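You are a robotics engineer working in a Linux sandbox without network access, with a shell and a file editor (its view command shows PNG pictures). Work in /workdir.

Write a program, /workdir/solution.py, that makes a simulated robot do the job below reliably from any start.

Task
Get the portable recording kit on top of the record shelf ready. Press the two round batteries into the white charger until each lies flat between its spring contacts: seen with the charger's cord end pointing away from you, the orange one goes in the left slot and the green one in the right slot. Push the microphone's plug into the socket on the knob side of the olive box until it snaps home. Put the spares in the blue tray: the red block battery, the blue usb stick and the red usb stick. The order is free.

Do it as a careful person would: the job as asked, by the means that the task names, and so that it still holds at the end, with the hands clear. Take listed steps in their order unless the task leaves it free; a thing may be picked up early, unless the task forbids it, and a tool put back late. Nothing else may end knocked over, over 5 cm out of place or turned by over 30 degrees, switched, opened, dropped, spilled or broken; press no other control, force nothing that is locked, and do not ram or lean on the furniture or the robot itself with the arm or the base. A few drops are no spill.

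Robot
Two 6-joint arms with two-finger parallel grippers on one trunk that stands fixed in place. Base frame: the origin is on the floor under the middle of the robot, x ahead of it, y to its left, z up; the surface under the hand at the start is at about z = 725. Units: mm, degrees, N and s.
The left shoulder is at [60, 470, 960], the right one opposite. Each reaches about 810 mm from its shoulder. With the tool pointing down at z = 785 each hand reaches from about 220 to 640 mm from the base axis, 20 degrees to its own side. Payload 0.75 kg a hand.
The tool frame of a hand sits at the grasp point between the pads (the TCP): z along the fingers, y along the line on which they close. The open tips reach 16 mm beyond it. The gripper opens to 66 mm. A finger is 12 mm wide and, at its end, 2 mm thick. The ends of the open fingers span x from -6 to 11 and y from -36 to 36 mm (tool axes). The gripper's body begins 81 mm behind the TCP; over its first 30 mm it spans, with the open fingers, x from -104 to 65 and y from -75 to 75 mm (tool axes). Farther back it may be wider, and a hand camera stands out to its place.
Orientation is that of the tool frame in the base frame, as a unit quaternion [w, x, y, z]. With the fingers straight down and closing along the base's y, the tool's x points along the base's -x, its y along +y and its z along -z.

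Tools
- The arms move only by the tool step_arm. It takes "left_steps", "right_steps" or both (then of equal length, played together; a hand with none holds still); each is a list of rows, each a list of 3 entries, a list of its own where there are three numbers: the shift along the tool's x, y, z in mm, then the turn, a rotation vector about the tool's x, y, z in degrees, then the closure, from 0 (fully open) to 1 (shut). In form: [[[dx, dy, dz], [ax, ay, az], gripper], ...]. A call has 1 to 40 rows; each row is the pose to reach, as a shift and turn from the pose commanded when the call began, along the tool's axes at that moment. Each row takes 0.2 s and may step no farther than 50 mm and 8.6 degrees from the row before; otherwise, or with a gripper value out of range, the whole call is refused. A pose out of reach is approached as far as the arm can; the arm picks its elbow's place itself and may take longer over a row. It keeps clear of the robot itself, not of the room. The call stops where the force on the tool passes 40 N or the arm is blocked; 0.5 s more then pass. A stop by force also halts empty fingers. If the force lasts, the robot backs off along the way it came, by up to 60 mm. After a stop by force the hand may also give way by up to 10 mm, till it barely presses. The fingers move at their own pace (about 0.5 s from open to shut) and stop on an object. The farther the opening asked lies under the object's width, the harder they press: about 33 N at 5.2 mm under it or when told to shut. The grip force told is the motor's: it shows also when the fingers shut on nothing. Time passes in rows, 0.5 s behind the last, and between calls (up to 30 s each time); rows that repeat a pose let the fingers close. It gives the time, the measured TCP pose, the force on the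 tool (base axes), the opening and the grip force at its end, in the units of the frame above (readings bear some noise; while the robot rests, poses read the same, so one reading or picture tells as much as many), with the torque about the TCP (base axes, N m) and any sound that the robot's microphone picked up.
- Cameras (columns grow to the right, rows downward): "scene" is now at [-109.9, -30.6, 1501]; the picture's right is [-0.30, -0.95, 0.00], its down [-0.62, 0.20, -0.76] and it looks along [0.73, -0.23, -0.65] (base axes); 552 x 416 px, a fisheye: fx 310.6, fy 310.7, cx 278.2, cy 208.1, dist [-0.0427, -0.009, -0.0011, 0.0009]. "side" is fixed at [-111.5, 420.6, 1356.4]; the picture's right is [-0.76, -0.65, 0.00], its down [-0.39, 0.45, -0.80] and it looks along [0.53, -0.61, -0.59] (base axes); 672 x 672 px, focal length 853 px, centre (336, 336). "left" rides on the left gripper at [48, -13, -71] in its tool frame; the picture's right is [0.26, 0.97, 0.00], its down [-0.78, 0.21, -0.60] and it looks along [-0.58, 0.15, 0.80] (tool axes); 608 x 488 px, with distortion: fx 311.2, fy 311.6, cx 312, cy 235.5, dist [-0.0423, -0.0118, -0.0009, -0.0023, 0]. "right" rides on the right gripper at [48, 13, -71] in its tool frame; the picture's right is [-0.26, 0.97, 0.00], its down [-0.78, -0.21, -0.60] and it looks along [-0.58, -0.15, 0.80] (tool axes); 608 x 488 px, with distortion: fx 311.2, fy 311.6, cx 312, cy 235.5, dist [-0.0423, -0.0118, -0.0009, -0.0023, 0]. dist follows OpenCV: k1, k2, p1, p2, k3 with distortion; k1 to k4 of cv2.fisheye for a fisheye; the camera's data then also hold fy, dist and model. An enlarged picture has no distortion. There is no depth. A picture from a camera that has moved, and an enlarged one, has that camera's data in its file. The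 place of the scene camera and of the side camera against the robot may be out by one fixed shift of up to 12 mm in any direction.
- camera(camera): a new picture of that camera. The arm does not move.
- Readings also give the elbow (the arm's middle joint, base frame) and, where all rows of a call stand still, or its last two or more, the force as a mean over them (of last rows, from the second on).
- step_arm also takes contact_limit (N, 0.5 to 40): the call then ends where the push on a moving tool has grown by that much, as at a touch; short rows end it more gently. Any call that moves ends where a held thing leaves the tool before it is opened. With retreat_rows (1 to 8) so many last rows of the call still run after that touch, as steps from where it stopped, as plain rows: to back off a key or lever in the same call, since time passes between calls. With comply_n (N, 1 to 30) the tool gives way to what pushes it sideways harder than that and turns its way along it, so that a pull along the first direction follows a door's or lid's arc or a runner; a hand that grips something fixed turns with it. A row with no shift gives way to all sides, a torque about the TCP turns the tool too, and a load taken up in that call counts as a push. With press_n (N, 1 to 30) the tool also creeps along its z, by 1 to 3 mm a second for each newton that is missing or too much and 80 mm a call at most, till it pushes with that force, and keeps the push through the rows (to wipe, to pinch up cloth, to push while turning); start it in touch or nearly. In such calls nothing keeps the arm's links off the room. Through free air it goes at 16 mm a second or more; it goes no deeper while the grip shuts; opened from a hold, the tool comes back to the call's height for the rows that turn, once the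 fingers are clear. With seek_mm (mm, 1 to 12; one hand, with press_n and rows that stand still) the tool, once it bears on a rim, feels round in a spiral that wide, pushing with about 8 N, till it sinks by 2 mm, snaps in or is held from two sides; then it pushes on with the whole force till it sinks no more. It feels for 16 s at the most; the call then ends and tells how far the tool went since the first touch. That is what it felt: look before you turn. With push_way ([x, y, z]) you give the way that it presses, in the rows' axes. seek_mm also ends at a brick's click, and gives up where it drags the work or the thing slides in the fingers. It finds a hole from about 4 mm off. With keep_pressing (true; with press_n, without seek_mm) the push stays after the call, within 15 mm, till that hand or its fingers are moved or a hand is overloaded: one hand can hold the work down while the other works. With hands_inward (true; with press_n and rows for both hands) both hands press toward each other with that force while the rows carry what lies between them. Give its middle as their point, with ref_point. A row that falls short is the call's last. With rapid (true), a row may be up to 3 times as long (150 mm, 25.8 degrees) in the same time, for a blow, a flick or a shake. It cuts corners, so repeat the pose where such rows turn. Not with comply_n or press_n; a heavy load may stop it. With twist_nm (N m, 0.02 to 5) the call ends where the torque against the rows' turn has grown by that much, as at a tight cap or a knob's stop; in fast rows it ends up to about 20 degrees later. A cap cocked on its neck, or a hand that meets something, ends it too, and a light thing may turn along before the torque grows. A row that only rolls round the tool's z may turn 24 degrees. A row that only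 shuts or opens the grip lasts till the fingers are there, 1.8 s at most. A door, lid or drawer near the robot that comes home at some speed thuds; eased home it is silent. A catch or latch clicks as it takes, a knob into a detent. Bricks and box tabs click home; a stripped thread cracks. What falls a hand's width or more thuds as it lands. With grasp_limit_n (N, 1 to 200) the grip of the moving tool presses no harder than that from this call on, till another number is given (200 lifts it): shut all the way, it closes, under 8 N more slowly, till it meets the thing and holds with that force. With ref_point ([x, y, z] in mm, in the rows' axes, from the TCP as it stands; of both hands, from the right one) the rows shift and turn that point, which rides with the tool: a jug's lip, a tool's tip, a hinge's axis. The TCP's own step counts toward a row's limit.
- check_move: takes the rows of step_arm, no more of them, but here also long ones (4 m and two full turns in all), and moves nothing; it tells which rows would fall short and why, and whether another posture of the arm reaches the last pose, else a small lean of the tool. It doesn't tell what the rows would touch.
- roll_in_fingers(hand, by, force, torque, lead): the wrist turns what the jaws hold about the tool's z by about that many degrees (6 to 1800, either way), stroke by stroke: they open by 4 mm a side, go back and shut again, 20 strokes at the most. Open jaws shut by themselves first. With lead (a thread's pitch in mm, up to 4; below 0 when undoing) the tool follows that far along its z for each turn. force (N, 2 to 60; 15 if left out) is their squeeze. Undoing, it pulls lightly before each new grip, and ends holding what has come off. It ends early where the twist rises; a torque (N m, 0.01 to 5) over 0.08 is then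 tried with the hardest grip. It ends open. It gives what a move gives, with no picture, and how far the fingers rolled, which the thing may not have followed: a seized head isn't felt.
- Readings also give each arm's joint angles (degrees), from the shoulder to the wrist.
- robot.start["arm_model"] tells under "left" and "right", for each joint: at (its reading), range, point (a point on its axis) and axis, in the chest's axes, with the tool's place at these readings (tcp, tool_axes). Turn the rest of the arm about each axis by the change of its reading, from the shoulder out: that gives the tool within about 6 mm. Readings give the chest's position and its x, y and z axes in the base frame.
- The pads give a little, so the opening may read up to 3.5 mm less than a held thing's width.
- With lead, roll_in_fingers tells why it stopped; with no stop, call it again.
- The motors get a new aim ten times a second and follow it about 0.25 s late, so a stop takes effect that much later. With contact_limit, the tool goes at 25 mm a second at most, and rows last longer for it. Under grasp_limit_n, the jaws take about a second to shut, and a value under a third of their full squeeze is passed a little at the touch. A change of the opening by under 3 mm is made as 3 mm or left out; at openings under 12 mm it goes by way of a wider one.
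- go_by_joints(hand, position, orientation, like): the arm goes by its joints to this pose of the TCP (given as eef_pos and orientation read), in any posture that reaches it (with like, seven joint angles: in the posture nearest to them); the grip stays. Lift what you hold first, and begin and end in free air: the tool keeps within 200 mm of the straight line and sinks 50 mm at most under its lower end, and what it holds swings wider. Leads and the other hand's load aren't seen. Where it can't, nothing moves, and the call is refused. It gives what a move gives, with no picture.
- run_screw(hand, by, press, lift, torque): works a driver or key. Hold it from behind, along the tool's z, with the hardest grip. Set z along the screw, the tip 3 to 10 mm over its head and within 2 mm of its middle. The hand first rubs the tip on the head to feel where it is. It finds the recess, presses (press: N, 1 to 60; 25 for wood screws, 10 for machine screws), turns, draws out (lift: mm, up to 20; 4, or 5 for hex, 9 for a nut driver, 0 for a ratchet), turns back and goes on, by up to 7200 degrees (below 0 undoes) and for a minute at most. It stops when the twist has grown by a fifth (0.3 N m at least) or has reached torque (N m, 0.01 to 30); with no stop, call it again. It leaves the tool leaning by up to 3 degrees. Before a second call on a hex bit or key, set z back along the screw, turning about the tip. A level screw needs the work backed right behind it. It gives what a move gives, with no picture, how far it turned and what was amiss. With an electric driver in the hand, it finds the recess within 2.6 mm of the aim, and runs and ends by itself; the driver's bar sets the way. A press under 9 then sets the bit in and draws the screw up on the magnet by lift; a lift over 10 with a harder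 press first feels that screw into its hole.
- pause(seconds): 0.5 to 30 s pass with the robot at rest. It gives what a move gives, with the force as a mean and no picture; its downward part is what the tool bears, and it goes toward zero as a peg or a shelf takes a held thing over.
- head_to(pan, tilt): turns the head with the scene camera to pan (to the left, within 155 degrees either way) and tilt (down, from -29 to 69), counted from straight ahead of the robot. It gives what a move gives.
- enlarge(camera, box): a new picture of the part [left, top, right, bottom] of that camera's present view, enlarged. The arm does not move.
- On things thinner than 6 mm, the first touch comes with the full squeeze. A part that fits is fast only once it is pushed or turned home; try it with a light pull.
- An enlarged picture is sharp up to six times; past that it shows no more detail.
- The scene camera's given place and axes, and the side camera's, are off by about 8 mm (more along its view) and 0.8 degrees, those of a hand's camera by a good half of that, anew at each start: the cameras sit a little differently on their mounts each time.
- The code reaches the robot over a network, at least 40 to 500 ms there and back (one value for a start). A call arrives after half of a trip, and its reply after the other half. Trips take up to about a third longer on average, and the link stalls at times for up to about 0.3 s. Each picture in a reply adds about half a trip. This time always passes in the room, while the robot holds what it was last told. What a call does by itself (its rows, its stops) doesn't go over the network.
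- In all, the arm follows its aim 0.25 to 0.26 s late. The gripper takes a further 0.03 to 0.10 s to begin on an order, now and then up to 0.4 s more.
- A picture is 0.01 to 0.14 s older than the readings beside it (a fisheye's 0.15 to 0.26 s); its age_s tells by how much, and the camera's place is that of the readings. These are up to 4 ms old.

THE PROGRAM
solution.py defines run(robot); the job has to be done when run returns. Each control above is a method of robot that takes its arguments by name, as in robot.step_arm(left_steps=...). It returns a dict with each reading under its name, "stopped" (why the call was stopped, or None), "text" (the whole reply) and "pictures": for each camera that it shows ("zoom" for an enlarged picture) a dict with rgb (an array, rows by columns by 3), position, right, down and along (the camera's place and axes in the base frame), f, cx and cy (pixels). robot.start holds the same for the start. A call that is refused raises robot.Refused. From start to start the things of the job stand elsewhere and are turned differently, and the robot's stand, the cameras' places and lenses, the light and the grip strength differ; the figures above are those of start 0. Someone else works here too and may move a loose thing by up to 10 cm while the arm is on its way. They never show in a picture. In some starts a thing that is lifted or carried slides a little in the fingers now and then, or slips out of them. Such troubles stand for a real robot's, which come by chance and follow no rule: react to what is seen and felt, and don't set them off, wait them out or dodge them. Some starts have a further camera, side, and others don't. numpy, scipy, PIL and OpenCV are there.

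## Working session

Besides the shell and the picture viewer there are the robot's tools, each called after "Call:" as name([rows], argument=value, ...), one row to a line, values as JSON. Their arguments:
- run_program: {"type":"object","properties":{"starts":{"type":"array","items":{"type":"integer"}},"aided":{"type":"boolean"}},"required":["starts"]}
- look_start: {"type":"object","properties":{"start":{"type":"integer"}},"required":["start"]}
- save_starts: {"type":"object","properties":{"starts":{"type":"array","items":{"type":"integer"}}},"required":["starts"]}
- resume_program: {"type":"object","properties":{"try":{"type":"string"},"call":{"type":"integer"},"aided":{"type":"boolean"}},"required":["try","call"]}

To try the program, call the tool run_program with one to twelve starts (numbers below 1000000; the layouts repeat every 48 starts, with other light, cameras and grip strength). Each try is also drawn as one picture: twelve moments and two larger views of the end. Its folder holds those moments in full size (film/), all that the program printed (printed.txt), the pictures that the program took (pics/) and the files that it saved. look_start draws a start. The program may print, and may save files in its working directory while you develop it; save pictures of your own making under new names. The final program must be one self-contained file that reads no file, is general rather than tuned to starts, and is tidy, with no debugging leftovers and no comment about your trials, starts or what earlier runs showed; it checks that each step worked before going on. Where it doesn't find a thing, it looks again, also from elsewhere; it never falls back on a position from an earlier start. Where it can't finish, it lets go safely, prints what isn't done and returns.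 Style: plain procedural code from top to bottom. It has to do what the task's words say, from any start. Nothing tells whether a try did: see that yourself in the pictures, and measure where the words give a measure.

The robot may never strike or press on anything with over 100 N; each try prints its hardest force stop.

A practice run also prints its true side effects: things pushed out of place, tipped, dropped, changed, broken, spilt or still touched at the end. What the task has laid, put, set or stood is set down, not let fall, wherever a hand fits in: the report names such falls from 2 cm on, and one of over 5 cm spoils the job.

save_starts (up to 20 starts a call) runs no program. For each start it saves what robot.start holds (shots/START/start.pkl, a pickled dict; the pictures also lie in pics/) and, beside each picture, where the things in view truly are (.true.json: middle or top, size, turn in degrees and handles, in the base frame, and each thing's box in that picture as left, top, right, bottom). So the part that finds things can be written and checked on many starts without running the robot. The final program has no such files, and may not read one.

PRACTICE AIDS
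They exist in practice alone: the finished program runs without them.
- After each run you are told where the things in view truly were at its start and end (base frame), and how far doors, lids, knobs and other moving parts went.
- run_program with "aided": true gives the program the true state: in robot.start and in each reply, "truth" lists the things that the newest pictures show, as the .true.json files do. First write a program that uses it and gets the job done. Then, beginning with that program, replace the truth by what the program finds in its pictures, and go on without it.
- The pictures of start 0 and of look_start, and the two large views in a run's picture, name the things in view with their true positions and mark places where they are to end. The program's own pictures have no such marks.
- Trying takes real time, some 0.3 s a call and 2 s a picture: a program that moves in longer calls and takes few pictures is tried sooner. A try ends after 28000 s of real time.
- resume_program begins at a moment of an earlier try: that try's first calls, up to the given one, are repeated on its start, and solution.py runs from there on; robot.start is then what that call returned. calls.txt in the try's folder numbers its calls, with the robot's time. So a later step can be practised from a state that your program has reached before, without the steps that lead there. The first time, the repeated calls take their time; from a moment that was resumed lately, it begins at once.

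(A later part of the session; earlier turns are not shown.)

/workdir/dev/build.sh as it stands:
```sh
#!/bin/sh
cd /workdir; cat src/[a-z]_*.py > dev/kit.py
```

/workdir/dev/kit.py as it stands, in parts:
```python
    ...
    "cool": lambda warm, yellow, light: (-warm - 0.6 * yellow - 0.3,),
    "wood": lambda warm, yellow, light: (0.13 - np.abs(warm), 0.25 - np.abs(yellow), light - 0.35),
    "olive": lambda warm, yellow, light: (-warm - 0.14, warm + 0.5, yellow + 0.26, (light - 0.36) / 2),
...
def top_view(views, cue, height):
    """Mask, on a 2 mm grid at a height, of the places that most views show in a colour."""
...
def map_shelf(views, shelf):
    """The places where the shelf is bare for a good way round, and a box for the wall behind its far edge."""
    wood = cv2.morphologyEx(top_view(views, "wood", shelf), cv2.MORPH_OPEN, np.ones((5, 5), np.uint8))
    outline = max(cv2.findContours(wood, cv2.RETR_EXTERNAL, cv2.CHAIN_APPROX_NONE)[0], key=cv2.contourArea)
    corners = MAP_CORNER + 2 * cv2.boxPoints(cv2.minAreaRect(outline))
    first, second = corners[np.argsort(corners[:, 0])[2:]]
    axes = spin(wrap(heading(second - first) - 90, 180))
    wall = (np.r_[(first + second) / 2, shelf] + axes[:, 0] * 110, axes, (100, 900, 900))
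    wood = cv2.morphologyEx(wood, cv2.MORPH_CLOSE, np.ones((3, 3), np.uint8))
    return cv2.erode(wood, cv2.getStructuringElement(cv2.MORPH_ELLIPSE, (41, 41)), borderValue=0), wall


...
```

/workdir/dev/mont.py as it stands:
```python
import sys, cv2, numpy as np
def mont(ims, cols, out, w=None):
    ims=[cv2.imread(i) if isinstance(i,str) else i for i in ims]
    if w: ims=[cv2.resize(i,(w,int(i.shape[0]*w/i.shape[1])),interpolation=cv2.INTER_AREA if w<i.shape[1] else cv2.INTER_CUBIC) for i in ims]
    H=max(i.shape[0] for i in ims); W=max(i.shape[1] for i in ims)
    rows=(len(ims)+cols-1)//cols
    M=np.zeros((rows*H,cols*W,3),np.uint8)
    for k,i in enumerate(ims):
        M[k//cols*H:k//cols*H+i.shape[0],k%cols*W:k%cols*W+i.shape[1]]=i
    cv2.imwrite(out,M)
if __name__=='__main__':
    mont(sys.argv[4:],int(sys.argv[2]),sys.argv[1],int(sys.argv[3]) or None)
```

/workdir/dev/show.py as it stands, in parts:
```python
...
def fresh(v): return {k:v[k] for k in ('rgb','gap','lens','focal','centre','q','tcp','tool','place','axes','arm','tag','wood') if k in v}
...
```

```bash
cd /workdir; sed -i 's/    "wood": lambda/    "bare": lambda/' src/e_see.py; sed -i 's/top_view(views, "wood", shelf)/top_view(views, "bare", shelf)/' src/f_plan.py; sh dev/build.sh; wc -l src/* dev/kit.py
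cat > dev/t23.py <<'E'
from show import *
V=pickle.load(open('runs/027_start0/views.pkl','rb'))
h,views,ex,arms,tr=pickle.load(open(f'runs/005_start14/data.pkl','rb'))
views=[fresh(v) for v in views]
bare,wall=map_shelf(views,h);print(wall)
cv2.imwrite('view/m.png',np.c_[top_view(views,'bare',h)*255,bare*255])
E
python3 dev/t23.py
```

```text
    57 src/a_head.py
   225 src/b_arm.py
    79 src/c_cam.py
   177 src/d_cal.py
   241 src/e_see.py
   242 src/f_plan.py
   313 src/g_act.py
    70 src/h_plug.py
    64 src/i_run.py
  1468 dev/kit.py
  2936 total
(array([792.  , -31.  , 724.77]), array([[1., 0., 0.],
       [0., 1., 0.],
       [0., 0., 1.]]), (100, 900, 900))
```

Call:
run_program(starts=[0], aided=true)

```text
start 0: the program ran to its end; ended at 562 s after 266 calls; force stops 3, the hardest at 49 N; side effects: interface was pushed out of place; mic plug is still touched; picture: runs/028_start0/film.png
truly, at the start (base frame, mm): rechargeable battery middle [361.0, -87.0, 732.0], turned 101.0 degrees; first charger slot top [449.0, -57.0, 743.0], turned 90.0 degrees; rechargeable battery middle [301.0, -62.0, 732.0], turned 154.0 degrees; second charger slot top [411.0, -57.0, 743.0], turned 90.0 degrees; usb stick middle [351.0, 140.0, 729.0], turned 90.0 degrees; blue battery tray middle [451.0, 119.0, 732.0], turned -109.0 degrees; usb stick middle [571.0, 70.0, 729.0], turned 90.0 degrees; block battery middle [293.0, 178.0, 749.0], turned -24.0 degrees; microphone plug middle [358.0, -200.0, 731.0], turned 90.0 degrees; interface input socket middle [457.0, -164.0, 748.0], turned -90.0 degrees; battery charger middle [430.0, -50.0, 739.0], turned 180.0 degrees; interface gain knob middle [449.0, -200.0, 748.0], turned to 135.0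 degrees (shut 0.0, open 270.0); interface volume knob middle [449.0, -280.0, 753.0], turned to 135.0 degrees (shut 0.0, open 270.0); olive audio interface middle [520.0, -230.0, 751.0], turned -90.0 degrees; microphone cord middle [419.0, -322.0, 742.0]; charger mains cord middle [542.0, -115.0, 729.0]
truly, at the end (base frame, mm): rechargeable battery middle [448.0, -59.0, 750.0], turned -89.0 degrees; first charger slot top [449.0, -59.0, 743.0], turned 90.0 degrees; rechargeable battery middle [412.0, -59.0, 750.0], turned -90.0 degrees; second charger slot top [411.0, -59.0, 743.0], turned 90.0 degrees; usb stick middle [442.0, 84.0, 733.0], turned -109.0 degrees; blue battery tray middle [451.0, 119.0, 732.0], turned -109.0 degrees; usb stick middle [465.0, 153.0, 733.0], turned -108.0 degrees; block battery middle [465.0, 117.0, 753.0], turned 131.0 degrees; microphone plug middle [503.0, -154.0, 744.0], turned -90.0 degrees; interface input socket middle [523.0, -161.0, 747.0], turned -90.0 degrees; interface gain knob middle [514.0, -197.0, 747.0], turned to 135.0 degrees (shut 0.0, open 270.0); charger mains cord middle [544.0, -116.0, 729.0]; olive audio interface middle [585.0, -227.0, 751.0], turned -90.0 degrees; interface volume knob middle [514.0, -277.0, 752.0], turned to 135.0 degrees (shut 0.0, open 270.0); battery charger middle [430.0, -52.0, 739.0], turned -180.0 degrees; charger mains plug middle [594.0, -50.0, 736.0], turned 90.0 degrees
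truly, parts that move: interface gain knob turns from 0 (shut) to 270 (open) degrees: 135 at the start, 135 to 135 on the way, 135 at the end; interface volume knob turns from 0 (shut) to 270 (open) degrees: 135 at the start, 135 to 135 on the way, 135 at the end
 -0.03  0.63] [ 0.04 -0.96 -0.13] err [-1.81  1.44 -0.89 -0.33] gap 16.8
   132 see tray True 0.83 0.34 [449.1  120.18 731.78] [-1.9   1.18 -0.22 -0.09]
   142 see red usb stick True 0.81 0.24 [462.61 154.57 730.78] [-2.39  1.57 -2.22  0.6 ]
142 t None BRING blue usb stick l c6 y180 l8 g32 
   145 see blue usb stick True 0.87 0.23 [348.45 140.36 728.78] [-2.55  0.36 -0.22 -0.57]
   155 load 0.88 [ 4.29 -0.01 14.86] moved [ 0.58 -0.01  0.4 ] [0.01 1.56 0.01] err [-1.37  1.08 -1.11 -0.44] gap 16.8
   155 see tray True 0.81 0.23 [450.5  118.64 731.78] [-0.5  -0.36 -0.22 -0.19]
   163 see blue usb stick True 0.80 0.28 [441.37  84.89 730.78] [-0.63  0.89 -2.22 -0.31]
163 t None BRING block battery l c0 y65 l8 g40 
   166 see block battery True 0.91 0.20 [291.57 178.69 747.28] [-1.43  0.69 -1.72  0.15]
   175 load 0.88 [ 6.73  0.04 18.99] moved [ 0.3   0.04 -0.03] [-0.13 -1.57 -0.01] err [-1.55  1.2  -1.89 -0.24] gap 25.4
   175 see tray True 0.73 0.72 [449.75 120.41 731.78] [-1.25  1.41 -0.22 -0.2 ]
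   185 see block battery True 0.91 0.20 [462.86 117.71 749.28] [-2.14  0.71 -3.72 -0.39]
185 t None BRING plug r c2 y178 l15 g26 
   194 see box True 0.83 0.11 [ 517.14 -228.48  750.78] [-2.86  1.52 -0.22 -0.34]
   215 see box True 0.71 0.12 [ 581.71 -225.4   750.78] [-3.29  1.6  -0.22 -0.66]
215 t None BRING plug r c2 y178 l15 g26 
   219 see plug True 0.71 0.37 [ 357.99 -199.46  730.78] [-0.01  0.54 -0.22 -0.05]
   226 plug_in
   235 load 0.52 [ 0.04 -0.02 13.36] moved [-0.54 -0.02 -0.23] [ 0.06 -2.28  0.27] err [-2.05  0.63  0.   -0.78] gap 10.5
   # 265 step_arm stopped in row 2 (right hand): the force on the tool passed its limit at 40 N (the readings are from after the stop); the commanded pose is now the measured one None
Traceback (most recent call last):
  File "/workdir/dev/main.py", line 62, in guarded
    try: f(Rob(robot))
         ~^^^^^^^^^^^^
  File "/workdir/dev/kit.py", line 1468, in run
    work(get_bearings(robot))
    ~~~~^^^^^^^^^^^^^^^^^^^^^
  File "/workdir/dev/kit.py", line 1462, in work
    bring(world, *next_move(world, names))
    ~~~~~^^^^^^^^^^^^^^^^^^^^^^^^^^^^^^^^^
  File "/workdir/dev/main.py", line 20, in g
    r=f(*a,**k)
  File "/workdir/dev/kit.py", line 1450, in bring
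    plug_in(world, arm)
    ~~~~~~~^^^^^^^^^^^^
  File "/workdir/dev/main.py", line 20, in g
    r=f(*a,**k)
  File "/workdir/dev/kit.py", line 1396, in plug_in
    raise Failed("the plug didn't snap home")
kit.Failed: the plug didn't snap home

calls 266 real 963
```

```bash
cd /workdir/runs/028_start0; head -c 3800 printed.txt | cut -c1-200; sed -n '226,270p' calls.txt | cut -c1-160; ls | head -80 | tr '\n' ' '
```

```text
calibration: 57 pairs of views agree within 0.31 mm
calibration: 186 pairs of views agree within 0.28 mm
calibration: 184 pairs of views agree within 0.27 mm
   49 see orange battery True 0.78 0.10 [359.37 -86.02 731.78] [-1.63  0.98 -0.22  0.07]
   49 see green battery True 0.79 0.11 [298.73 -60.96 731.78] [-2.27  1.04 -0.22 -0.56]
   49 see blue usb stick True 0.86 0.10 [349.26 140.68 728.78] [-1.74  0.68 -0.22 -0.16]
   49 see red usb stick True 0.87 0.13 [570.26  71.28 728.78] [-0.74  1.28 -0.22  0.75]
   49 see block battery True 0.91 0.09 [291.5  179.47 747.28] [-1.5   1.47 -1.72 -0.97]
   49 see tray True 0.96 0.12 [449.39 120.   731.78] [-1.61  1.   -0.22 -0.3 ]
   49 see charger True 0.73 0.08 [428.23 -49.03 739.28] None
   49 see box True 0.81 0.13 [ 516.28 -227.65  750.78] [-3.72  2.35 -0.22 -0.15]
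   49 see plug True 0.62 0.15 [ 356.36 -199.84  730.78] [-1.64  0.16 -0.22 -1.76]
49 t 98.3 BRING orange battery r c20 y101 l8 g22 
   52 see orange battery True 0.81 0.22 [359.66 -87.3  731.78] [-1.34 -0.3  -0.22 -0.22]
   59 seat_battery
   62 load 0.52 [ 4.29 -0.02 11.42] moved [ 0.02 -0.02 -0.15] [-0.01  1.4  -0.09] err [-0.52 -0.2   0.36  0.13] gap 12.9
   62 see charger True 0.70 0.17 [428.   -50.13 739.28] [-2.   -0.13  0.28 -0.27]
   # 72 step_arm stopped in row 4 (right hand): the force on the tool passed its limit at 40 N (the readings are from after the stop); the commanded pose is now the measured one None
   79 see charger True 0.86 0.10 [428.91 -50.23 739.28] [-1.09  0.77  0.28 -0.03]
   79 slot 0.47 [ 0.19 -0.76 -2.03] 0.062 True [([448.0, -57.0, 750.0], 0), ([301.0, -62.0, 732.0], 0)]
79 t None BRING green battery r c17 y153 l8 g28 
   82 see green battery True 0.79 0.22 [299.89 -62.84 731.78] [-1.11 -0.84 -0.22 -0.65]
   90 seat_battery
   93 load 0.56 [ 6.15 -0.02 13.01] moved [ 0.44 -0.02 -0.06] [-0.03  1.57 -0.2 ] err [-0.28  0.02 -0.44  0.02] gap 12.9
   93 see charger True 0.75 0.17 [429.24 -50.69 739.28] [-0.76  0.31  0.28  0.2 ]
   # 107 step_arm stopped in row 4 (right hand): the force on the tool passed its limit at 49 N (the readings are from after the stop); the commanded pose is now the measured one None
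   114 see charger True 0.83 0.11 [428.54 -52.   739.28] [-1.46 -0.    0.28  0.35]
   114 slot 0.87 [ 0.09  0.89 -1.13] 0.003 True [([448.0, -59.0, 750.0], 0), ([412.0, -59.0, 750.0], 0)]
114 t None BRING red usb stick l c19 y1 l30 g32 
   119 see red usb stick False 0.87 0.13 [570.26  71.28 728.78] [ -5.74 -83.72  -0.22   3.75]
   119 see red usb stick True 0.74 0.44 [579.42 155.7  728.78] [ 3.42  0.7  -0.22 -1.16]
   123 see red usb stick True 0.84 0.20 [574.17 155.45 728.78] [-1.83  0.45 -0.22 -0.36]
   132 load 0.88 [ 4.37 -0.03 16.13] moved [-0.31 -0.03  0.63] [ 0.04 -0.96 -0.13] err [-1.81  1.44 -0.89 -0.33] gap 16.8
   132 see tray True 0.83 0.34 [449.1  120.18 731.78] [-1.9   1.18 -0.22 -0.09]
   142 see red usb stick True 0.81 0.24 [462.61 154.57 730.78] [-2.39  1.57 -2.22  0.6 ]
142 t None BRING blue usb stick l c6 y180 l8 g32 
   145 see blue usb stick True 0.87 0.23 [348.45 140.36 728.78] [-2.55  0.36 -0.22 -0.57]
   155 load 0.88 [ 4.29 -0.01 14.86] moved [ 0.58 -0.01  0.4 ] [0.01 1.56 0.01] err [-1.37  1.08 -1.11 -0.44] gap 16.8
   155 see tray True 0.81 0.23 [450.5  118.64 731.78] [-0.5  -0.36 -0.22 -0.19]
   163 see blue usb stick True 0.80 0.28 [441.37  84.89 730.78] [-0.63  0.89 -2.22 -0.31]
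163 t None BRING block battery l c0 y65 l8 g40 
   166 see block battery True 0.91 0.20 [291.57 178.69 747.28] [-1.43  0.69 -1.72  0.15]
   175 load 0.88 [ 6.73  0.04 18.99] moved [ 0.3   0.04 -0.03] [-0.13 -1.57 -0.01] err [-1.55  1.2  -1.89 -0.24] gap 25.4
   175 see tray True 0.73 0.72 [449.75 120.41 731.78] [-1.25  1.41 -0.22 -0.2 ]
   185 see block battery True 0.91 0.20 [462.86 117.71 7
226 501.1 s step_arm
227 509.9 s step_arm
228 512.1 s step_arm
229 514.0 s step_arm
230 515.4 s step_arm
231 521.5 s step_arm
232 521.8 s camera
233 522.1 s enlarge
234 522.5 s camera
235 522.8 s enlarge
236 524.7 s step_arm
237 526.0 s step_arm
238 527.4 s step_arm
239 528.7 s step_arm
240 530.1 s step_arm
241 531.4 s step_arm
242 532.8 s step_arm
243 534.1 s step_arm
244 535.5 s step_arm
245 536.8 s step_arm
246 538.1 s step_arm
247 539.5 s step_arm
248 540.8 s step_arm
249 542.2 s step_arm
250 543.5 s step_arm
251 544.9 s step_arm
252 546.0 s step_arm
253 547.2 s step_arm
254 548.3 s step_arm
255 549.5 s step_arm
256 550.6 s step_arm
257 551.7 s step_arm
258 552.9 s step_arm
259 554.0 s step_arm
260 555.1 s step_arm
261 556.3 s step_arm
262 557.4 s step_arm
263 558.6 s step_arm
264 559.7 s step_arm
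265 560.9 s step_arm
266 562.2 s step_arm
calls.txt film film.png pics printed.txt snap114.pkl snap142.pkl snap163.pkl snap185.pkl snap215.pkl snap226.pkl snap49.pkl snap59.pkl snap79.pkl snap90.pkl solution.py v000.jpg v001.jpg v002.jpg v003.jpg v004.jpg v005.jpg v006.jpg v007.jpg v008.jpg v009.jpg v010.jpg v011.jpg v012.jpg v013.jpg v014.jpg v015.jpg v016.jpg v017.jpg v018.jpg v019.jpg v020.jpg v021.jpg v022.jpg v023.jpg v024.jpg v025.jpg v026.jpg v027.jpg v028.jpg v029.jpg v030.jpg v031.jpg v032.jpg v033.jpg views.pkl 
```

View /workdir/runs/028_start0/film.png

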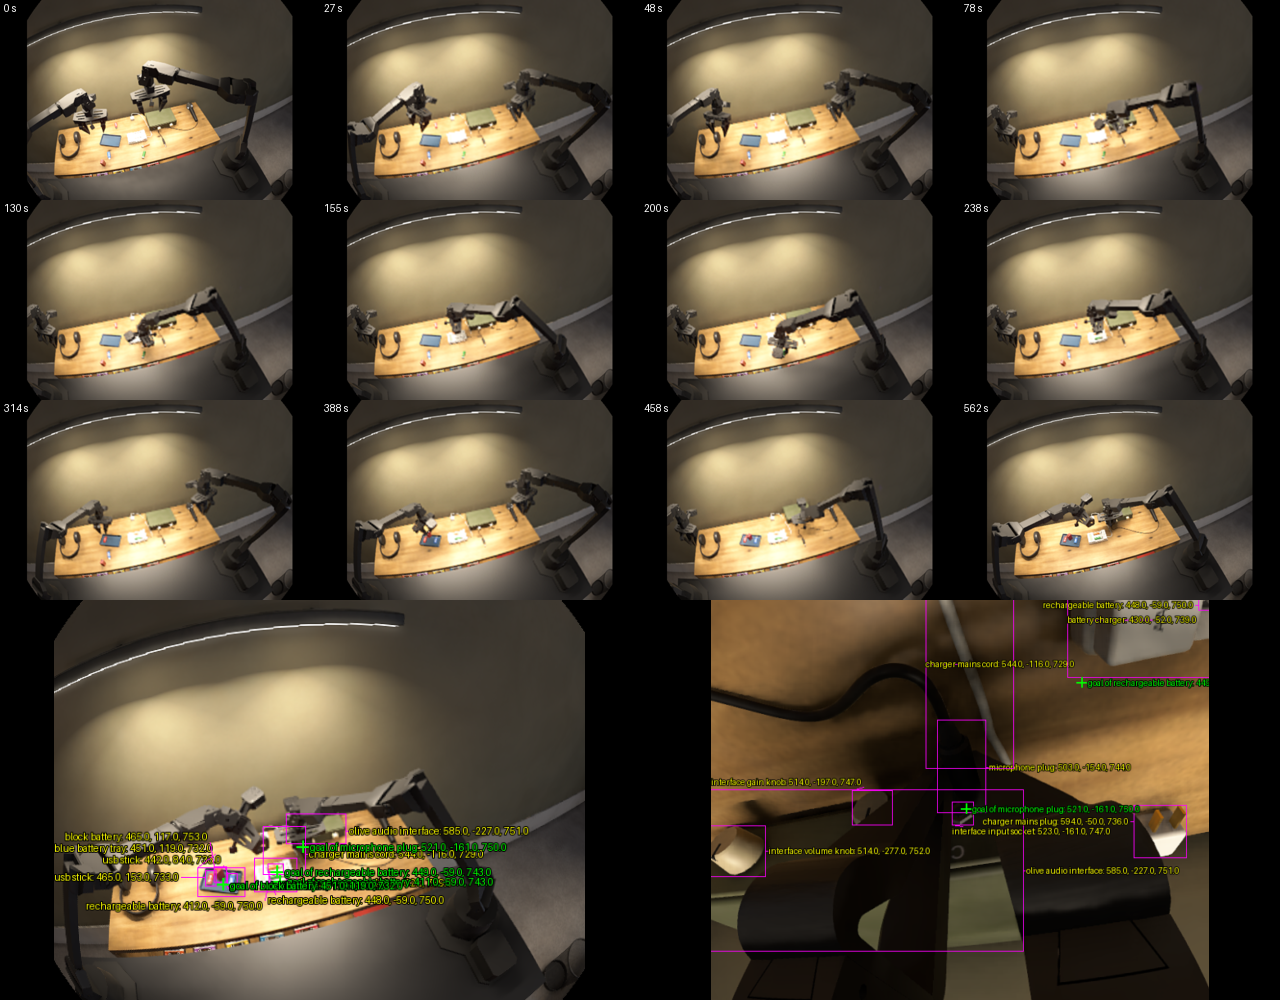

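```bash
cd /workdir && ls src dev | head -100 && wc -l src/*.py && cat src/a_head.py src/b_arm.py
```

```text
dev:
__pycache__
ba.py
ba0.pkl
ba14.pkl
ba5.pkl
build.sh
cal0.pkl
cal14.pkl
cal5.pkl
err0.py
hook.py
kin.py
kit.py
main.py
mont.py
show.py
t1.py
t10.py
t11.py
t12.py
t13.py
t14.py
t15.py
t16.py
t17.py
t18.py
t19.py
t2.py
t20.py
t21.py
t22.py
t23.py
t3.py
t4.py
t5.py
t6.py
t7.py
t8.py
t9.py
tri.py
vis.py
wood.py
xp.py

src:
a_head.py
b_arm.py
c_cam.py
d_cal.py
e_see.py
f_plan.py
g_act.py
h_plug.py
i_run.py
   57 src/a_head.py
  225 src/b_arm.py
   79 src/c_cam.py
  177 src/d_cal.py
  241 src/e_see.py
  242 src/f_plan.py
  313 src/g_act.py
   70 src/h_plug.py
   64 src/i_run.py
 1468 total
"""Gets the recording kit ready: batteries into the charger, plug into the socket, spares into the tray.

The arms' readings are some degrees off, so the program first calibrates each arm and its camera on the
wood grain of the shelf. Things are then found by colour and fitted with their shapes, and every grasp,
placement and push is aimed from a close look and checked afterwards. Units: mm, degrees, N.
"""
from itertools import islice, product

import cv2
import numpy as np
from scipy.spatial.transform import Rotation

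UP = np.array([0.0, 0.0, 1.0])
JOINTS = [0, 1, 3, 4, 5, 6]                    # the readings' third joint is a dummy


class Failed(Exception):
    """A step that did not work."""


# ---------------------------------------------------------------- geometry

def turn(vector):
    """Rotation matrix of a rotation vector in degrees."""
    return cv2.Rodrigues(np.radians(np.asarray(vector, float)))[0]


def turn_of(matrix):
    return Rotation.from_matrix(matrix).as_rotvec(degrees=True)


def spin(yaw):
    return turn([0, 0, yaw])


def heading(vector):
    return np.degrees(np.arctan2(vector[1], vector[0]))


def wrap(angle, period=360):
    return (angle + period / 2) % period - period / 2


def unit(vector):
    return vector / np.linalg.norm(vector, axis=-1, keepdims=True)


def orthonormal(matrix):
    u, _, v = np.linalg.svd(matrix)
    return u @ v


def fingers_down(yaw, lean=0.0, roll=0.0):
    """Tool orientation whose camera looks towards `yaw`; `lean` swings the fingertips that way."""
    return spin(yaw) @ turn([roll, 0, 0]) @ turn([0, -lean, 0]) @ np.diag([-1.0, 1.0, -1.0])


# ---------------------------------------------------------------- arms

# Friction holds a joint still while its command stays within a band: the band's usual middle and its width.
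BAND_MIDDLE = np.array([0.0, -1.3, -0.45, 0.0, 0.05, 0.0])
BAND_WIDTH = np.array([0.28, 2.0, 0.9, 0.4, 0.4, 0.4])
JOINT_LIMITS = np.array([[-150, -60, 28, -110, 14, -166], [150, 69, 160, 110, 120, 166]])


def make_arm(robot, name):
    """The state of one arm. Its joint vectors are kept as read; adding `offset` gives the true ones."""
    start = robot.start
    model = start["arm_model"][name]
    chest, origin = np.array(start["chest axes"]).T, np.array(start["chest position"])
    arm = dict(robot=robot, name=name, side=1 if name == "left" else -1, grip=0.0, band=BAND_MIDDLE.copy(),
               rest=np.array(model["at"])[JOINTS], offset=np.zeros(6), load=None, parked=False, helping=False,
               points=np.array(model["point"])[JOINTS] @ chest.T + origin,
               axes=unit(np.array(model["axis"])[JOINTS] @ chest.T),
               tcp=chest @ model["tcp"] + origin, tool=orthonormal(chest @ np.array(model["tool_axes"]).T))
    place, axes = given_pose(start["pictures"][name])
    arm["given_mount"] = arm["mount"] = (arm["tool"].T @ (place - arm["tcp"]), arm["tool"].T @ axes)
    arm["command"], arm["adrift"] = arm["rest"].copy(), True
    take_readings(arm, start)
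    return arm


def forward(arm, q):
    """TCP position, tool orientation and their Jacobian (per degree) at joint angles q."""
    rotation, shift, axes, points = np.eye(3), np.zeros(3), [], []
    for axis, point, angle in zip(arm["axes"], arm["points"], q - arm["rest"]):
        axes.append(rotation @ axis)
        points.append(rotation @ point + shift)
        step = turn(axis * angle)
        shift = shift + rotation @ (point - step @ point)
        rotation = rotation @ step
    position = rotation @ arm["tcp"] + shift
    axes = np.array(axes)
    return position, rotation @ arm["tool"], np.r_[np.radians(np.cross(axes, position - points).T), axes.T]


def inverse(arm, position, rotation, q):
    """Joint angles near q that give the pose, or None."""
    weight = np.array([1, 1, 1, 3, 3, 3])
    for _ in range(30):
        now, facing, jacobian = forward(arm, q)
        error = np.r_[position - now, turn_of(rotation @ facing.T)] * weight
        if np.abs(error).max() < 0.01:
            return q
        jacobian = jacobian * weight[:, None]
        step = np.linalg.solve(jacobian.T @ jacobian + 0.002 * np.eye(6), jacobian.T @ error)
        q = q + step * min(1.0, 20 / np.abs(step).max())
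    return None


def to_wrist(arm, position, rotation):
    """The line from the shoulder to the wrist of a tool pose."""
    return position - rotation[:, 2] * np.linalg.norm(arm["tcp"] - arm["points"][4]) - arm["points"][1]


def posture(arm, position, rotation, margin=0.0):
    """Joint angles, as read, that truly bring the tool to a pose with the elbow up; None if out of reach."""
    wrist = to_wrist(arm, position, rotation)
    if np.linalg.norm(wrist) > 602:
        return None
    bearing = -arm["side"] * heading(wrist)
    roll = wrap(-arm["side"] * (heading(wrist) - heading(np.cross(rotation[:, 1], UP))))
    q = inverse(arm, position, rotation, np.array([bearing, 35, 70, 0, 70, roll]))
    if q is None:
        return None
    q = q - arm["offset"]
    q[5] = wrap(q[5])
    return q if np.all(q > JOINT_LIMITS[0] + margin) and np.all(q < JOINT_LIMITS[1] - margin) else None


def tool_pose(arm, q=None):
    """Where the tool truly is."""
    return forward(arm, (arm["q"] if q is None else q) + arm["offset"])[:2]


def take_readings(arm, reply):
    name = arm["name"]
    q = np.array(reply[name + "_joint angles"])[JOINTS]
    position, _, jacobian = forward(arm, q)
    # The position is read more finely than the joints are.
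    fine = jacobian[:3].T @ np.linalg.solve(jacobian[:3] @ jacobian[:3].T + 10 * np.eye(3),
                                            reply[name + "_eef_pos"] - position)
    arm.update(q=q + fine, gap=reply[name + "_finger_gap"], force=np.array(reply[name + "_wrist_force"]),
               reply=reply)


def send(arm, commands, grips=None, **options):
    """Runs the arm through commanded joint vectors; a step too long for one row is split."""
    origin, frame, _ = forward(arm, arm["command"])
    rows, last = [], arm["command"]
    for k, command in enumerate(commands):
        (p0, r0, _), (p1, r1, _) = forward(arm, last), forward(arm, command)
        parts = int(max(np.linalg.norm(p1 - p0) / 46, np.linalg.norm(turn_of(r0.T @ r1)) / 8)) + 1
        for part in range(1, parts + 1):
            rows.append((last + (command - last) * part / parts, arm["grip"] if grips is None else grips[k]))
        last = command
    for first in range(0, len(rows), 40):
        steps = []
        for command, grip in rows[first:first + 40]:
            position, rotation, _ = forward(arm, command)
            steps.append([(frame.T @ (position - origin)).tolist(), turn_of(frame.T @ rotation).tolist(), grip])
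        reply = arm["robot"].step_arm(**{arm["name"] + "_steps": steps}, **options)
        take_readings(arm, reply)
        arm["command"], arm["grip"], origin, frame = command, grip, position, rotation
        if reply["stopped"]:
            arm["command"], arm["band"], arm["adrift"] = arm["q"].copy(), BAND_MIDDLE.copy(), True
            break
    return reply


def learn_bands(arm, way):
    """A joint that has just moved sits at the edge of its friction band; any other one lies within it."""
    lead = arm["command"] - arm["q"]
    band = np.where(way != 0, lead - way * BAND_WIDTH / 2,
                    np.clip(arm["band"], lead - BAND_WIDTH / 2, lead + BAND_WIDTH / 2))
    arm["band"] = np.clip(band, BAND_MIDDLE - 1.2, BAND_MIDDLE + 1.2)


def follow(arm, path, settle=2, learn=True, **options):
    """Takes the joints along a path, commanding each ahead by what its friction holds back."""
    command, reached, way, commands = arm["command"].copy(), arm["q"].copy(), np.zeros(6), []
    for q in path:
        moves = np.abs(q - reached) > 0.05
        way[moves] = np.sign(q - reached)[moves]
        reached[moves] = q[moves]
        command = np.where(moves, q + arm["band"] + way * BAND_WIDTH / 2, command)
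        commands.append(command)
    reply = send(arm, commands + commands[-1:] * settle, **options)
    if reply["stopped"]:
        raise Failed("the arm was stopped: " + str(reply["stopped"]))
    if learn:
        learn_bands(arm, way)


def nudge(arm, shift, point=np.zeros(3), rows=1, settle=2, learn=True):
    """Shifts a point of the tool by a few millimetres. The command doesn't turn: small turns come in jerks."""
    _, rotation, jacobian = forward(arm, arm["q"] + arm["offset"])
    at_point = jacobian[:3] + np.radians(np.cross(jacobian[3:].T, rotation @ point).T)
    origin, frame, jacobian = forward(arm, arm["command"])
    per_mm = np.linalg.inv(jacobian)[:, :3]
    slack = arm["command"] - arm["q"] - arm["band"]
    slack = np.clip(slack, -BAND_WIDTH / 2, BAND_WIDTH / 2)
    commands, step, before = [], np.zeros(3), arm["q"].copy()
    for row in range(1, rows + 1):
        for _ in range(150):
            pull = slack + per_mm @ step
            miss = shift * row / rows - at_point @ (pull - np.clip(pull, -BAND_WIDTH / 2, BAND_WIDTH / 2))
            if np.linalg.norm(miss) < 0.1:
                break
            step = step + 0.4 * miss
        commands.append(inverse(arm, origin + step, frame, arm["command"]))
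    if any(command is None for command in commands):
        raise Failed("a small move is out of reach")
    reply = send(arm, commands + commands[-1:] * settle)
    if reply["stopped"]:
        raise Failed("the arm was stopped: " + str(reply["stopped"]))
    if learn:
        moved = arm["q"] - before
        learn_bands(arm, np.sign(moved) * (np.abs(moved) > 0.15))


def gentle(count):
    """Shares of a way, from 0 to 1 in so many steps, that start and end gently."""
    shares = np.linspace(0, 1, count + 1)
    return shares - 0.3 * np.sin(2 * np.pi * shares) / (2 * np.pi)


def straight_path(arm, q, position, rotation, pace):
    """Joint path of a straight move that starts and ends gently; None if it leaves the arm's reach."""
    start, facing = tool_pose(arm, q)
    twist = turn_of(rotation @ facing.T)
    count = int(max(np.linalg.norm(position - start) / pace, np.linalg.norm(twist) / 6) * 1.3) + 1
    path = []
    for s in gentle(count)[1:]:
        q = inverse(arm, start + (position - start) * s, turn(twist * s) @ facing, q + arm["offset"])
        if q is None or q[2] < 19:
            return None
        q = q - arm["offset"]
        path.append(q)
    return path


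def move(arm, position, rotation, pace=20, **options):
    path = straight_path(arm, arm["q"], position, rotation, pace)
    if path is None:
        raise Failed("a straight move is out of reach")
    follow(arm, path, **options)


def anchor(arm):
    """Gives the arm an absolute command, so that the relative ones start from a known pose. In free air only."""
    command = arm["q"] + BAND_MIDDLE
    position, rotation, _ = forward(arm, command)
    x, y, z, w = Rotation.from_matrix(rotation).as_quat()
    take_readings(arm, arm["robot"].go_by_joints(hand=arm["name"], position=position.tolist(),
                                                 orientation=[w, x, y, z], like=np.insert(command, 2, 0).tolist()))
    arm["command"], arm["band"], arm["adrift"] = command, BAND_MIDDLE.copy(), False


def swing(arm, goal, floor):
    """Goes by the joints to a posture; on the way the TCP is kept above the height `floor`."""
    if goal is None:
        raise Failed("a pose is out of reach")
    if arm["adrift"]:
        anchor(arm)
    start = arm["q"]
    (p0, _), (p1, _) = tool_pose(arm), tool_pose(arm, goal)
    count = int(max(np.linalg.norm(p1 - p0) / 24, np.abs(goal - start).max() / 5.5)) + 2
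    path = []
    for share in gentle(count)[1:]:
        q = start + (goal - start) * share
        position, _, jacobian = forward(arm, q + arm["offset"])
        lift = max(0.0, min(floor, p0[2], p1[2]) - position[2]) / jacobian[2, 1]
        path.append(q + lift * np.array([0, 1, 0, 0, -1, 0]))
    follow(arm, path)


def set_gap(arm, gap, **options):
    """Opens or shuts the fingers to a gap, with the arm at rest."""
    return send(arm, [arm["command"]] * 2, [float(np.clip(1 - gap / 66, 0, 1))] * 2, **options)
```

```bash
cd /workdir && cat src/c_cam.py src/d_cal.py
```

```text
# ---------------------------------------------------------------- cameras

def given_pose(picture):
    return np.array(picture["position"], float), orthonormal(np.c_[picture["right"], picture["down"], picture["along"]])


def to_pixels(view, points):
    """Pixels (column, row) at which a view shows points of the base frame."""
    local = (points - view["place"]) @ view["axes"]
    depth = np.maximum(local[..., 2], 1e-3)
    x, y = local[..., 0] / depth, local[..., 1] / depth
    k1, k2, p1, p2, k3 = view["lens"]
    r2 = np.minimum(x * x + y * y, 2.2)
    k = 1 + r2 * (k1 + r2 * (k2 + r2 * k3))
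    x, y = x * k + 2 * p1 * x * y + p2 * (r2 + 2 * x * x), y * k + p1 * (r2 + 2 * y * y) + 2 * p2 * x * y
    return np.stack([x, y], -1) * view["focal"] + view["centre"]


def to_rays(view, pixels):
    """Directions, in the base frame, in which a view's pixels look."""
    seen = (np.asarray(pixels, float) - view["centre"]) / view["focal"]
    k1, k2, p1, p2, k3 = view["lens"]
    x, y = seen[..., 0], seen[..., 1]
    for _ in range(10):
        r2 = np.minimum(x * x + y * y, 2.2)
        k = 1 + r2 * (k1 + r2 * (k2 + r2 * k3))
        x, y = ((seen[..., 0] - 2 * p1 * x * y - p2 * (r2 + 2 * x * x)) / k,
                (seen[..., 1] - p1 * (r2 + 2 * y * y) - 2 * p2 * x * y) / k)
    return np.stack([x, y, np.ones_like(x)], -1) @ view["axes"].T


def on_level(view, pixels, height):
    """The points at a height that a view's pixels show."""
    rays = to_rays(view, pixels)
    return view["place"] + rays * ((height - view["place"][2]) / np.minimum(rays[..., 2], -1e-3))[..., None]


def sample(image, pixels):
    pixels = np.clip(pixels, -5, 5000).astype(np.float32)
    return cv2.remap(image, pixels[..., 0], pixels[..., 1], cv2.INTER_LINEAR)


def place_view(view):
    """Sets a view's true camera pose from its joint angles and its arm's calibration."""
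    arm = view["arm"]
    view["tcp"], view["tool"] = tool_pose(arm, view["q"])
    view["place"], view["axes"] = view["tcp"] + view["tool"] @ arm["mount"][0], view["tool"] @ arm["mount"][1]


def make_view(arm, picture):
    view = dict(arm=arm, rgb=picture["rgb"], gap=arm["gap"], lens=picture.get("dist", np.zeros(5)),
                focal=np.array([picture["f"], picture.get("fy", picture["f"])]),
                centre=np.array([picture["cx"], picture["cy"]]) - 0.5)
    if "wood" in arm:
        view["wood"] = arm["wood"]
    place, axes = given_pose(picture)
    tool = axes @ arm["given_mount"][1].T
    q = inverse(arm, place - tool @ arm["given_mount"][0], tool, arm["q"])
    view["q"] = arm["q"] if q is None else q
    place_view(view)
    return view


def look(arm):
    view = make_view(arm, arm["robot"].camera(camera=arm["name"])["pictures"][arm["name"]])
    arm["view"] = view
    return view


def look_closer(arm, point, span):
    """An enlarged view round a point, `span` pixels of the plain picture wide."""
    plain = dict(arm["view"], q=arm["q"])
    place_view(plain)
    half = np.array([span / 2, span * 0.4])
    middle = np.clip(to_pixels(plain, point), half, plain["rgb"].shape[1::-1] - half)
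    box = [int(value) for value in np.r_[middle - half, middle + half]]
    return make_view(arm, arm["robot"].enlarge(camera=arm["name"], box=box)["pictures"]["zoom"])


# ---------------------------------------------------------------- calibration on the wood grain

MAP_CORNER = np.array([200.0, -480.0])         # the grain is compared on a 1 mm grid that starts here
MAP_SIZE = (500, 900)
SHELF = 725.0                                  # rough height of the shelf; the calibration refines it
# Survey poses of the left arm, mirrored for the right one: x, y, z, yaw, lean, roll.
SURVEY = [(300, 130, 1000, 0, -22, 0), (340, 200, 880, 45, -15, -10), (390, 120, 850, 85, 0, 12),
          (360, 80, 900, 30, -22, 12), (370, 150, 840, -10, 8, -14), (380, 130, 960, -45, -20, 0),
          (390, 190, 840, -90, -15, 12), (430, 130, 860, -135, 5, -10), (440, 150, 900, -175, -10, 10),
          (400, 200, 900, -100, 15, -8), (360, 230, 960, -20, -25, 0)]


def chroma(view):
    """Log colour ratios (red to green, green to blue) and brightness of a view, and those of its wood."""
    if "warm" not in view:
        rgb = cv2.GaussianBlur(view["rgb"].astype(np.float32), (0, 0), 0.8) + 6
        view["warm"], view["yellow"] = np.log(rgb[..., 0] / rgb[..., 1]), np.log(rgb[..., 1] / rgb[..., 2])
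        view["light"] = rgb.max(-1)
    if "wood" not in view:
        wood = (np.abs(view["warm"] - 0.33) < 0.22) & (np.abs(view["yellow"] - 0.58) < 0.32) & (view["light"] > 70)
        view["wood"] = (np.array([np.median(view[key][wood]) for key in ("warm", "yellow", "light")])
                        if wood.sum() > 2000 else np.array([0.28, 0.48, 160.0]))
    return view["warm"] - view["wood"][0], view["yellow"] - view["wood"][1], view["light"] / view["wood"][2]


def bare_wood(view):
    """Mask of the pixels that show nothing but the shelf."""
    warm, yellow, light = chroma(view)
    level = cv2.GaussianBlur(np.log(light), (0, 0), 0.7)
    edge = np.hypot(cv2.Sobel(level, cv2.CV_32F, 1, 0), cv2.Sobel(level, cv2.CV_32F, 0, 1)) / 8
    mask = (np.abs(warm) < 0.12) & (np.abs(yellow) < 0.25) & (light > 0.4) & (edge < 0.035)
    mask = cv2.morphologyEx(mask.astype(np.uint8), cv2.MORPH_OPEN, np.ones((9, 9), np.uint8))
    return cv2.erode(mask, np.ones((5, 5), np.uint8), borderType=cv2.BORDER_CONSTANT, borderValue=0)


def grain_map(view, height):
    """The grain that a view shows, laid on the map's grid and evened in contrast, and where it is valid."""
    grid = np.stack(np.broadcast_arrays(MAP_CORNER[0] + np.arange(MAP_SIZE[0])[None, :],
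                                        MAP_CORNER[1] + np.arange(MAP_SIZE[1])[:, None], height), -1)
    pixels = to_pixels(view, grid)
    distance, above = np.linalg.norm(grid - view["place"], axis=-1), view["place"][2] - height
    valid = ((sample(bare_wood(view).astype(np.float32), pixels) > 0.99) & (distance ** 2 / above < 650)
             & ((grid - view["place"]) @ view["axes"][:, 2] > 0.55 * distance)).astype(np.float32)
    level = np.log(view["rgb"][..., :2].sum(-1, dtype=np.float32) + 5)
    level = sample(cv2.GaussianBlur(level, (0, 0), float(np.clip(130 / above, 0.3, 2))), pixels)

    def blur(image, across, along):
        return (cv2.GaussianBlur(image * valid, (0, 0), across, sigmaY=along)
                / (cv2.GaussianBlur(valid, (0, 0), across, sigmaY=along) + 1e-6))

    grain = blur(level, 1.2, 1.2) - blur(level, 4, 4)
    grain = grain - 0.6 * blur(grain, 0.3, 8)          # long streaks say little about a shift along them
    return grain / np.sqrt(blur(grain * grain, 5, 5) + 1e-6) * valid, valid


def match_grain(first, second, reach):
    """Pairs of map points (x, y, x, y) at which two grain maps show the same patch."""
    half, pairs = 16, []
    cover = cv2.blur(first[1], (2 * half + 1,) * 2) * cv2.dilate(cv2.blur(second[1], (2 * half + 1,) * 2),
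                                                                 np.ones((reach, reach), np.uint8))
    rim = half + reach
    for row, column in np.argwhere(cover[rim:-rim:20, rim:-rim:20] > 0.6) * 20 + rim:
        patch = first[0][row - half:row + half + 1, column - half:column + half + 1]
        field = second[0][row - rim:row + rim + 1, column - rim:column + rim + 1]
        score = cv2.matchTemplate(field, patch, cv2.TM_CCORR) / (patch * patch).sum()
        j, i = np.unravel_index(score.argmax(), score.shape)
        if 0 < i < 2 * reach and 0 < j < 2 * reach and score[j, i] > 0.3:
            shift = [i - reach + peak_offset(*score[j, i - 1:i + 2]), j - reach + peak_offset(*score[j - 1:j + 2, i])]
            pairs.append([column, row, column + shift[0], row + shift[1]])
    if len(pairs) >= 10:
        pairs = np.array(pairs) + np.tile(MAP_CORNER, 2)
        _, agree = cv2.findHomography(pairs[:, :2], pairs[:, 2:], cv2.RANSAC, 1.2)
        if agree is not None and agree.sum() >= max(10, 0.25 * len(pairs)):
            return pairs[agree.ravel() > 0]
    return np.zeros((0, 4))


def peak_offset(before, top, after):
    return 0.5 * (before - after) / np.minimum(before - 2 * top + after, -1e-9)


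def ground_points(place, axes, rays, height):
    """Where rays of a camera meet the shelf, and the derivatives by its shift, its turn and the height."""
    rays = rays @ axes.T
    reach = rays * ((height - place[2]) / rays[:, 2])[:, None]
    slope = rays[:, :2, None] / rays[:, 2, None, None]
    by_shift = np.eye(3)[None, :2] - slope * UP
    by_turn = np.radians(np.cross(reach[:, None, :], by_shift))
    return (place + reach)[:, :2], np.concatenate([by_shift, by_turn], 2), slope


def adjust(arms, views, links, height):
    """Fits the joint offsets, the camera mounts and the shelf's height to the matched grain.

    Unknowns: 12 for each arm, the height, and a small error of its own for each view.
    """
    spread = np.r_[np.tile([0.8, 0.6, 0.6, 2.5, 2.5, 2.5, 5, 5, 5, 0.4, 0.4, 0.4], 2), 10,
                   np.tile([0.3, 0.3, 0.3, 0.05, 0.05, 0.05], len(views))]
    x = np.zeros(len(spread))
    for k, arm in enumerate(arms):
        x[12 * k:12 * k + 12] = np.r_[arm["offset"], arm["mount"][0] - arm["given_mount"][0],
                                      turn_of(arm["mount"][1] @ arm["given_mount"][1].T)]
    x[24] = height - SHELF
    for tolerance in (20, 8, 3, 1, 0.6, 0.6, 0.6):
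        height, cameras = SHELF + x[24], []
        for n, view in enumerate(views):
            first, own = 12 * (view["arm"] is arms[1]), slice(25 + 6 * n, 31 + 6 * n)
            jacobian = forward(view["arm"], view["q"] + view["arm"]["offset"])[2]
            chain = np.zeros((6, len(x)))
            chain[:, first:first + 6] = jacobian
            chain[:3, first:first + 6] += np.radians(np.cross(jacobian[3:].T, view["place"] - view["tcp"]).T)
            chain[:3, first + 6:first + 9] = chain[3:, first + 9:first + 12] = view["tool"]
            chain[:, own] = np.eye(6)
            cameras.append((view["place"] + x[own][:3], turn(x[own][3:]) @ view["axes"], chain))
        normal, gradient, misses = np.diag(spread ** -2.0), x / spread ** 2, []
        for i, j, rays_i, rays_j in links:
            a, by_a, slope_a = ground_points(*cameras[i][:2], rays_i, height)
            b, by_b, slope_b = ground_points(*cameras[j][:2], rays_j, height)
            miss = a - b
            local = np.concatenate([by_a, -by_b, slope_a - slope_b], 2)
            # Misses count as angles; else they would shrink with the cameras' height.
            above = cameras[i][0][2] + cameras[j][0][2] - 2 * height
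            local[:, :, [2, 8, 12]] -= miss[:, :, None] / above * [1, 1, -2]
            weight = 4 / (1 + (miss * miss).sum(1) / tolerance ** 2)
            chain = np.r_[cameras[i][2], cameras[j][2], np.eye(len(x))[24:25]]
            normal += chain.T @ np.einsum("n,nki,nkj->ij", weight, local, local) @ chain
            gradient += chain.T @ np.einsum("n,nki,nk->i", weight, local, miss)
            misses.append(np.linalg.norm(miss, axis=1))
        x -= np.linalg.solve(normal, gradient)
        for arm, part in zip(arms, x[:24].reshape(2, 12)):
            arm["offset"] = part[:6].copy()
            arm["mount"] = (arm["given_mount"][0] + part[6:9], turn(part[9:]) @ arm["given_mount"][1])
        for view in views:
            place_view(view)
    return SHELF + x[24], np.median(np.concatenate(misses))


def calibrate(arms, views):
    """Calibrates both arms from their views of the shelf and returns the shelf's height."""
    height = SHELF
    for reach in (36, 12, 4):
        maps, links = [grain_map(view, height) for view in views], []
        for j, second in enumerate(views):
            for i, first in enumerate(views[:j]):
                if (reach > 20 and j - i > 3) or (maps[i][1] * maps[j][1]).sum() < 5000:
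                    continue
                pairs = match_grain(maps[i], maps[j], reach)
                if len(pairs):
                    points = np.insert(pairs, [2, 4], height, axis=1)
                    links.append((i, j, (points[:, :3] - first["place"]) @ first["axes"],
                                  (points[:, 3:] - second["place"]) @ second["axes"]))
        if len(links) < len(views) / 2:
            raise Failed("too little of the shelf's grain was matched to calibrate the arms")
        height, miss = adjust(arms, views, links, height)
        print(f"calibration: {len(links)} pairs of views agree within {miss:.2f} mm")
    return height


def park(arm):
    swing(arm, posture(arm, np.array([300.0, 380 * arm["side"], 980]), fingers_down(-20 * arm["side"], -10)), 900)
    arm["parked"] = True


def survey(arms):
    """Both arms look the shelf over from many sides."""
    views = []
    park(arms[1])
    for arm in arms:
        side = arm["side"]
        for x, y, z, yaw, lean, roll in SURVEY:
            swing(arm, posture(arm, np.array([x, y * side, z]), fingers_down(yaw * side, lean, roll * side)), 900)
            views.append(look(arm))
        arm["wood"] = np.median([chroma(view) and view["wood"] for view in views[-len(SURVEY):]], axis=0)
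        park(arm)
    return views
```

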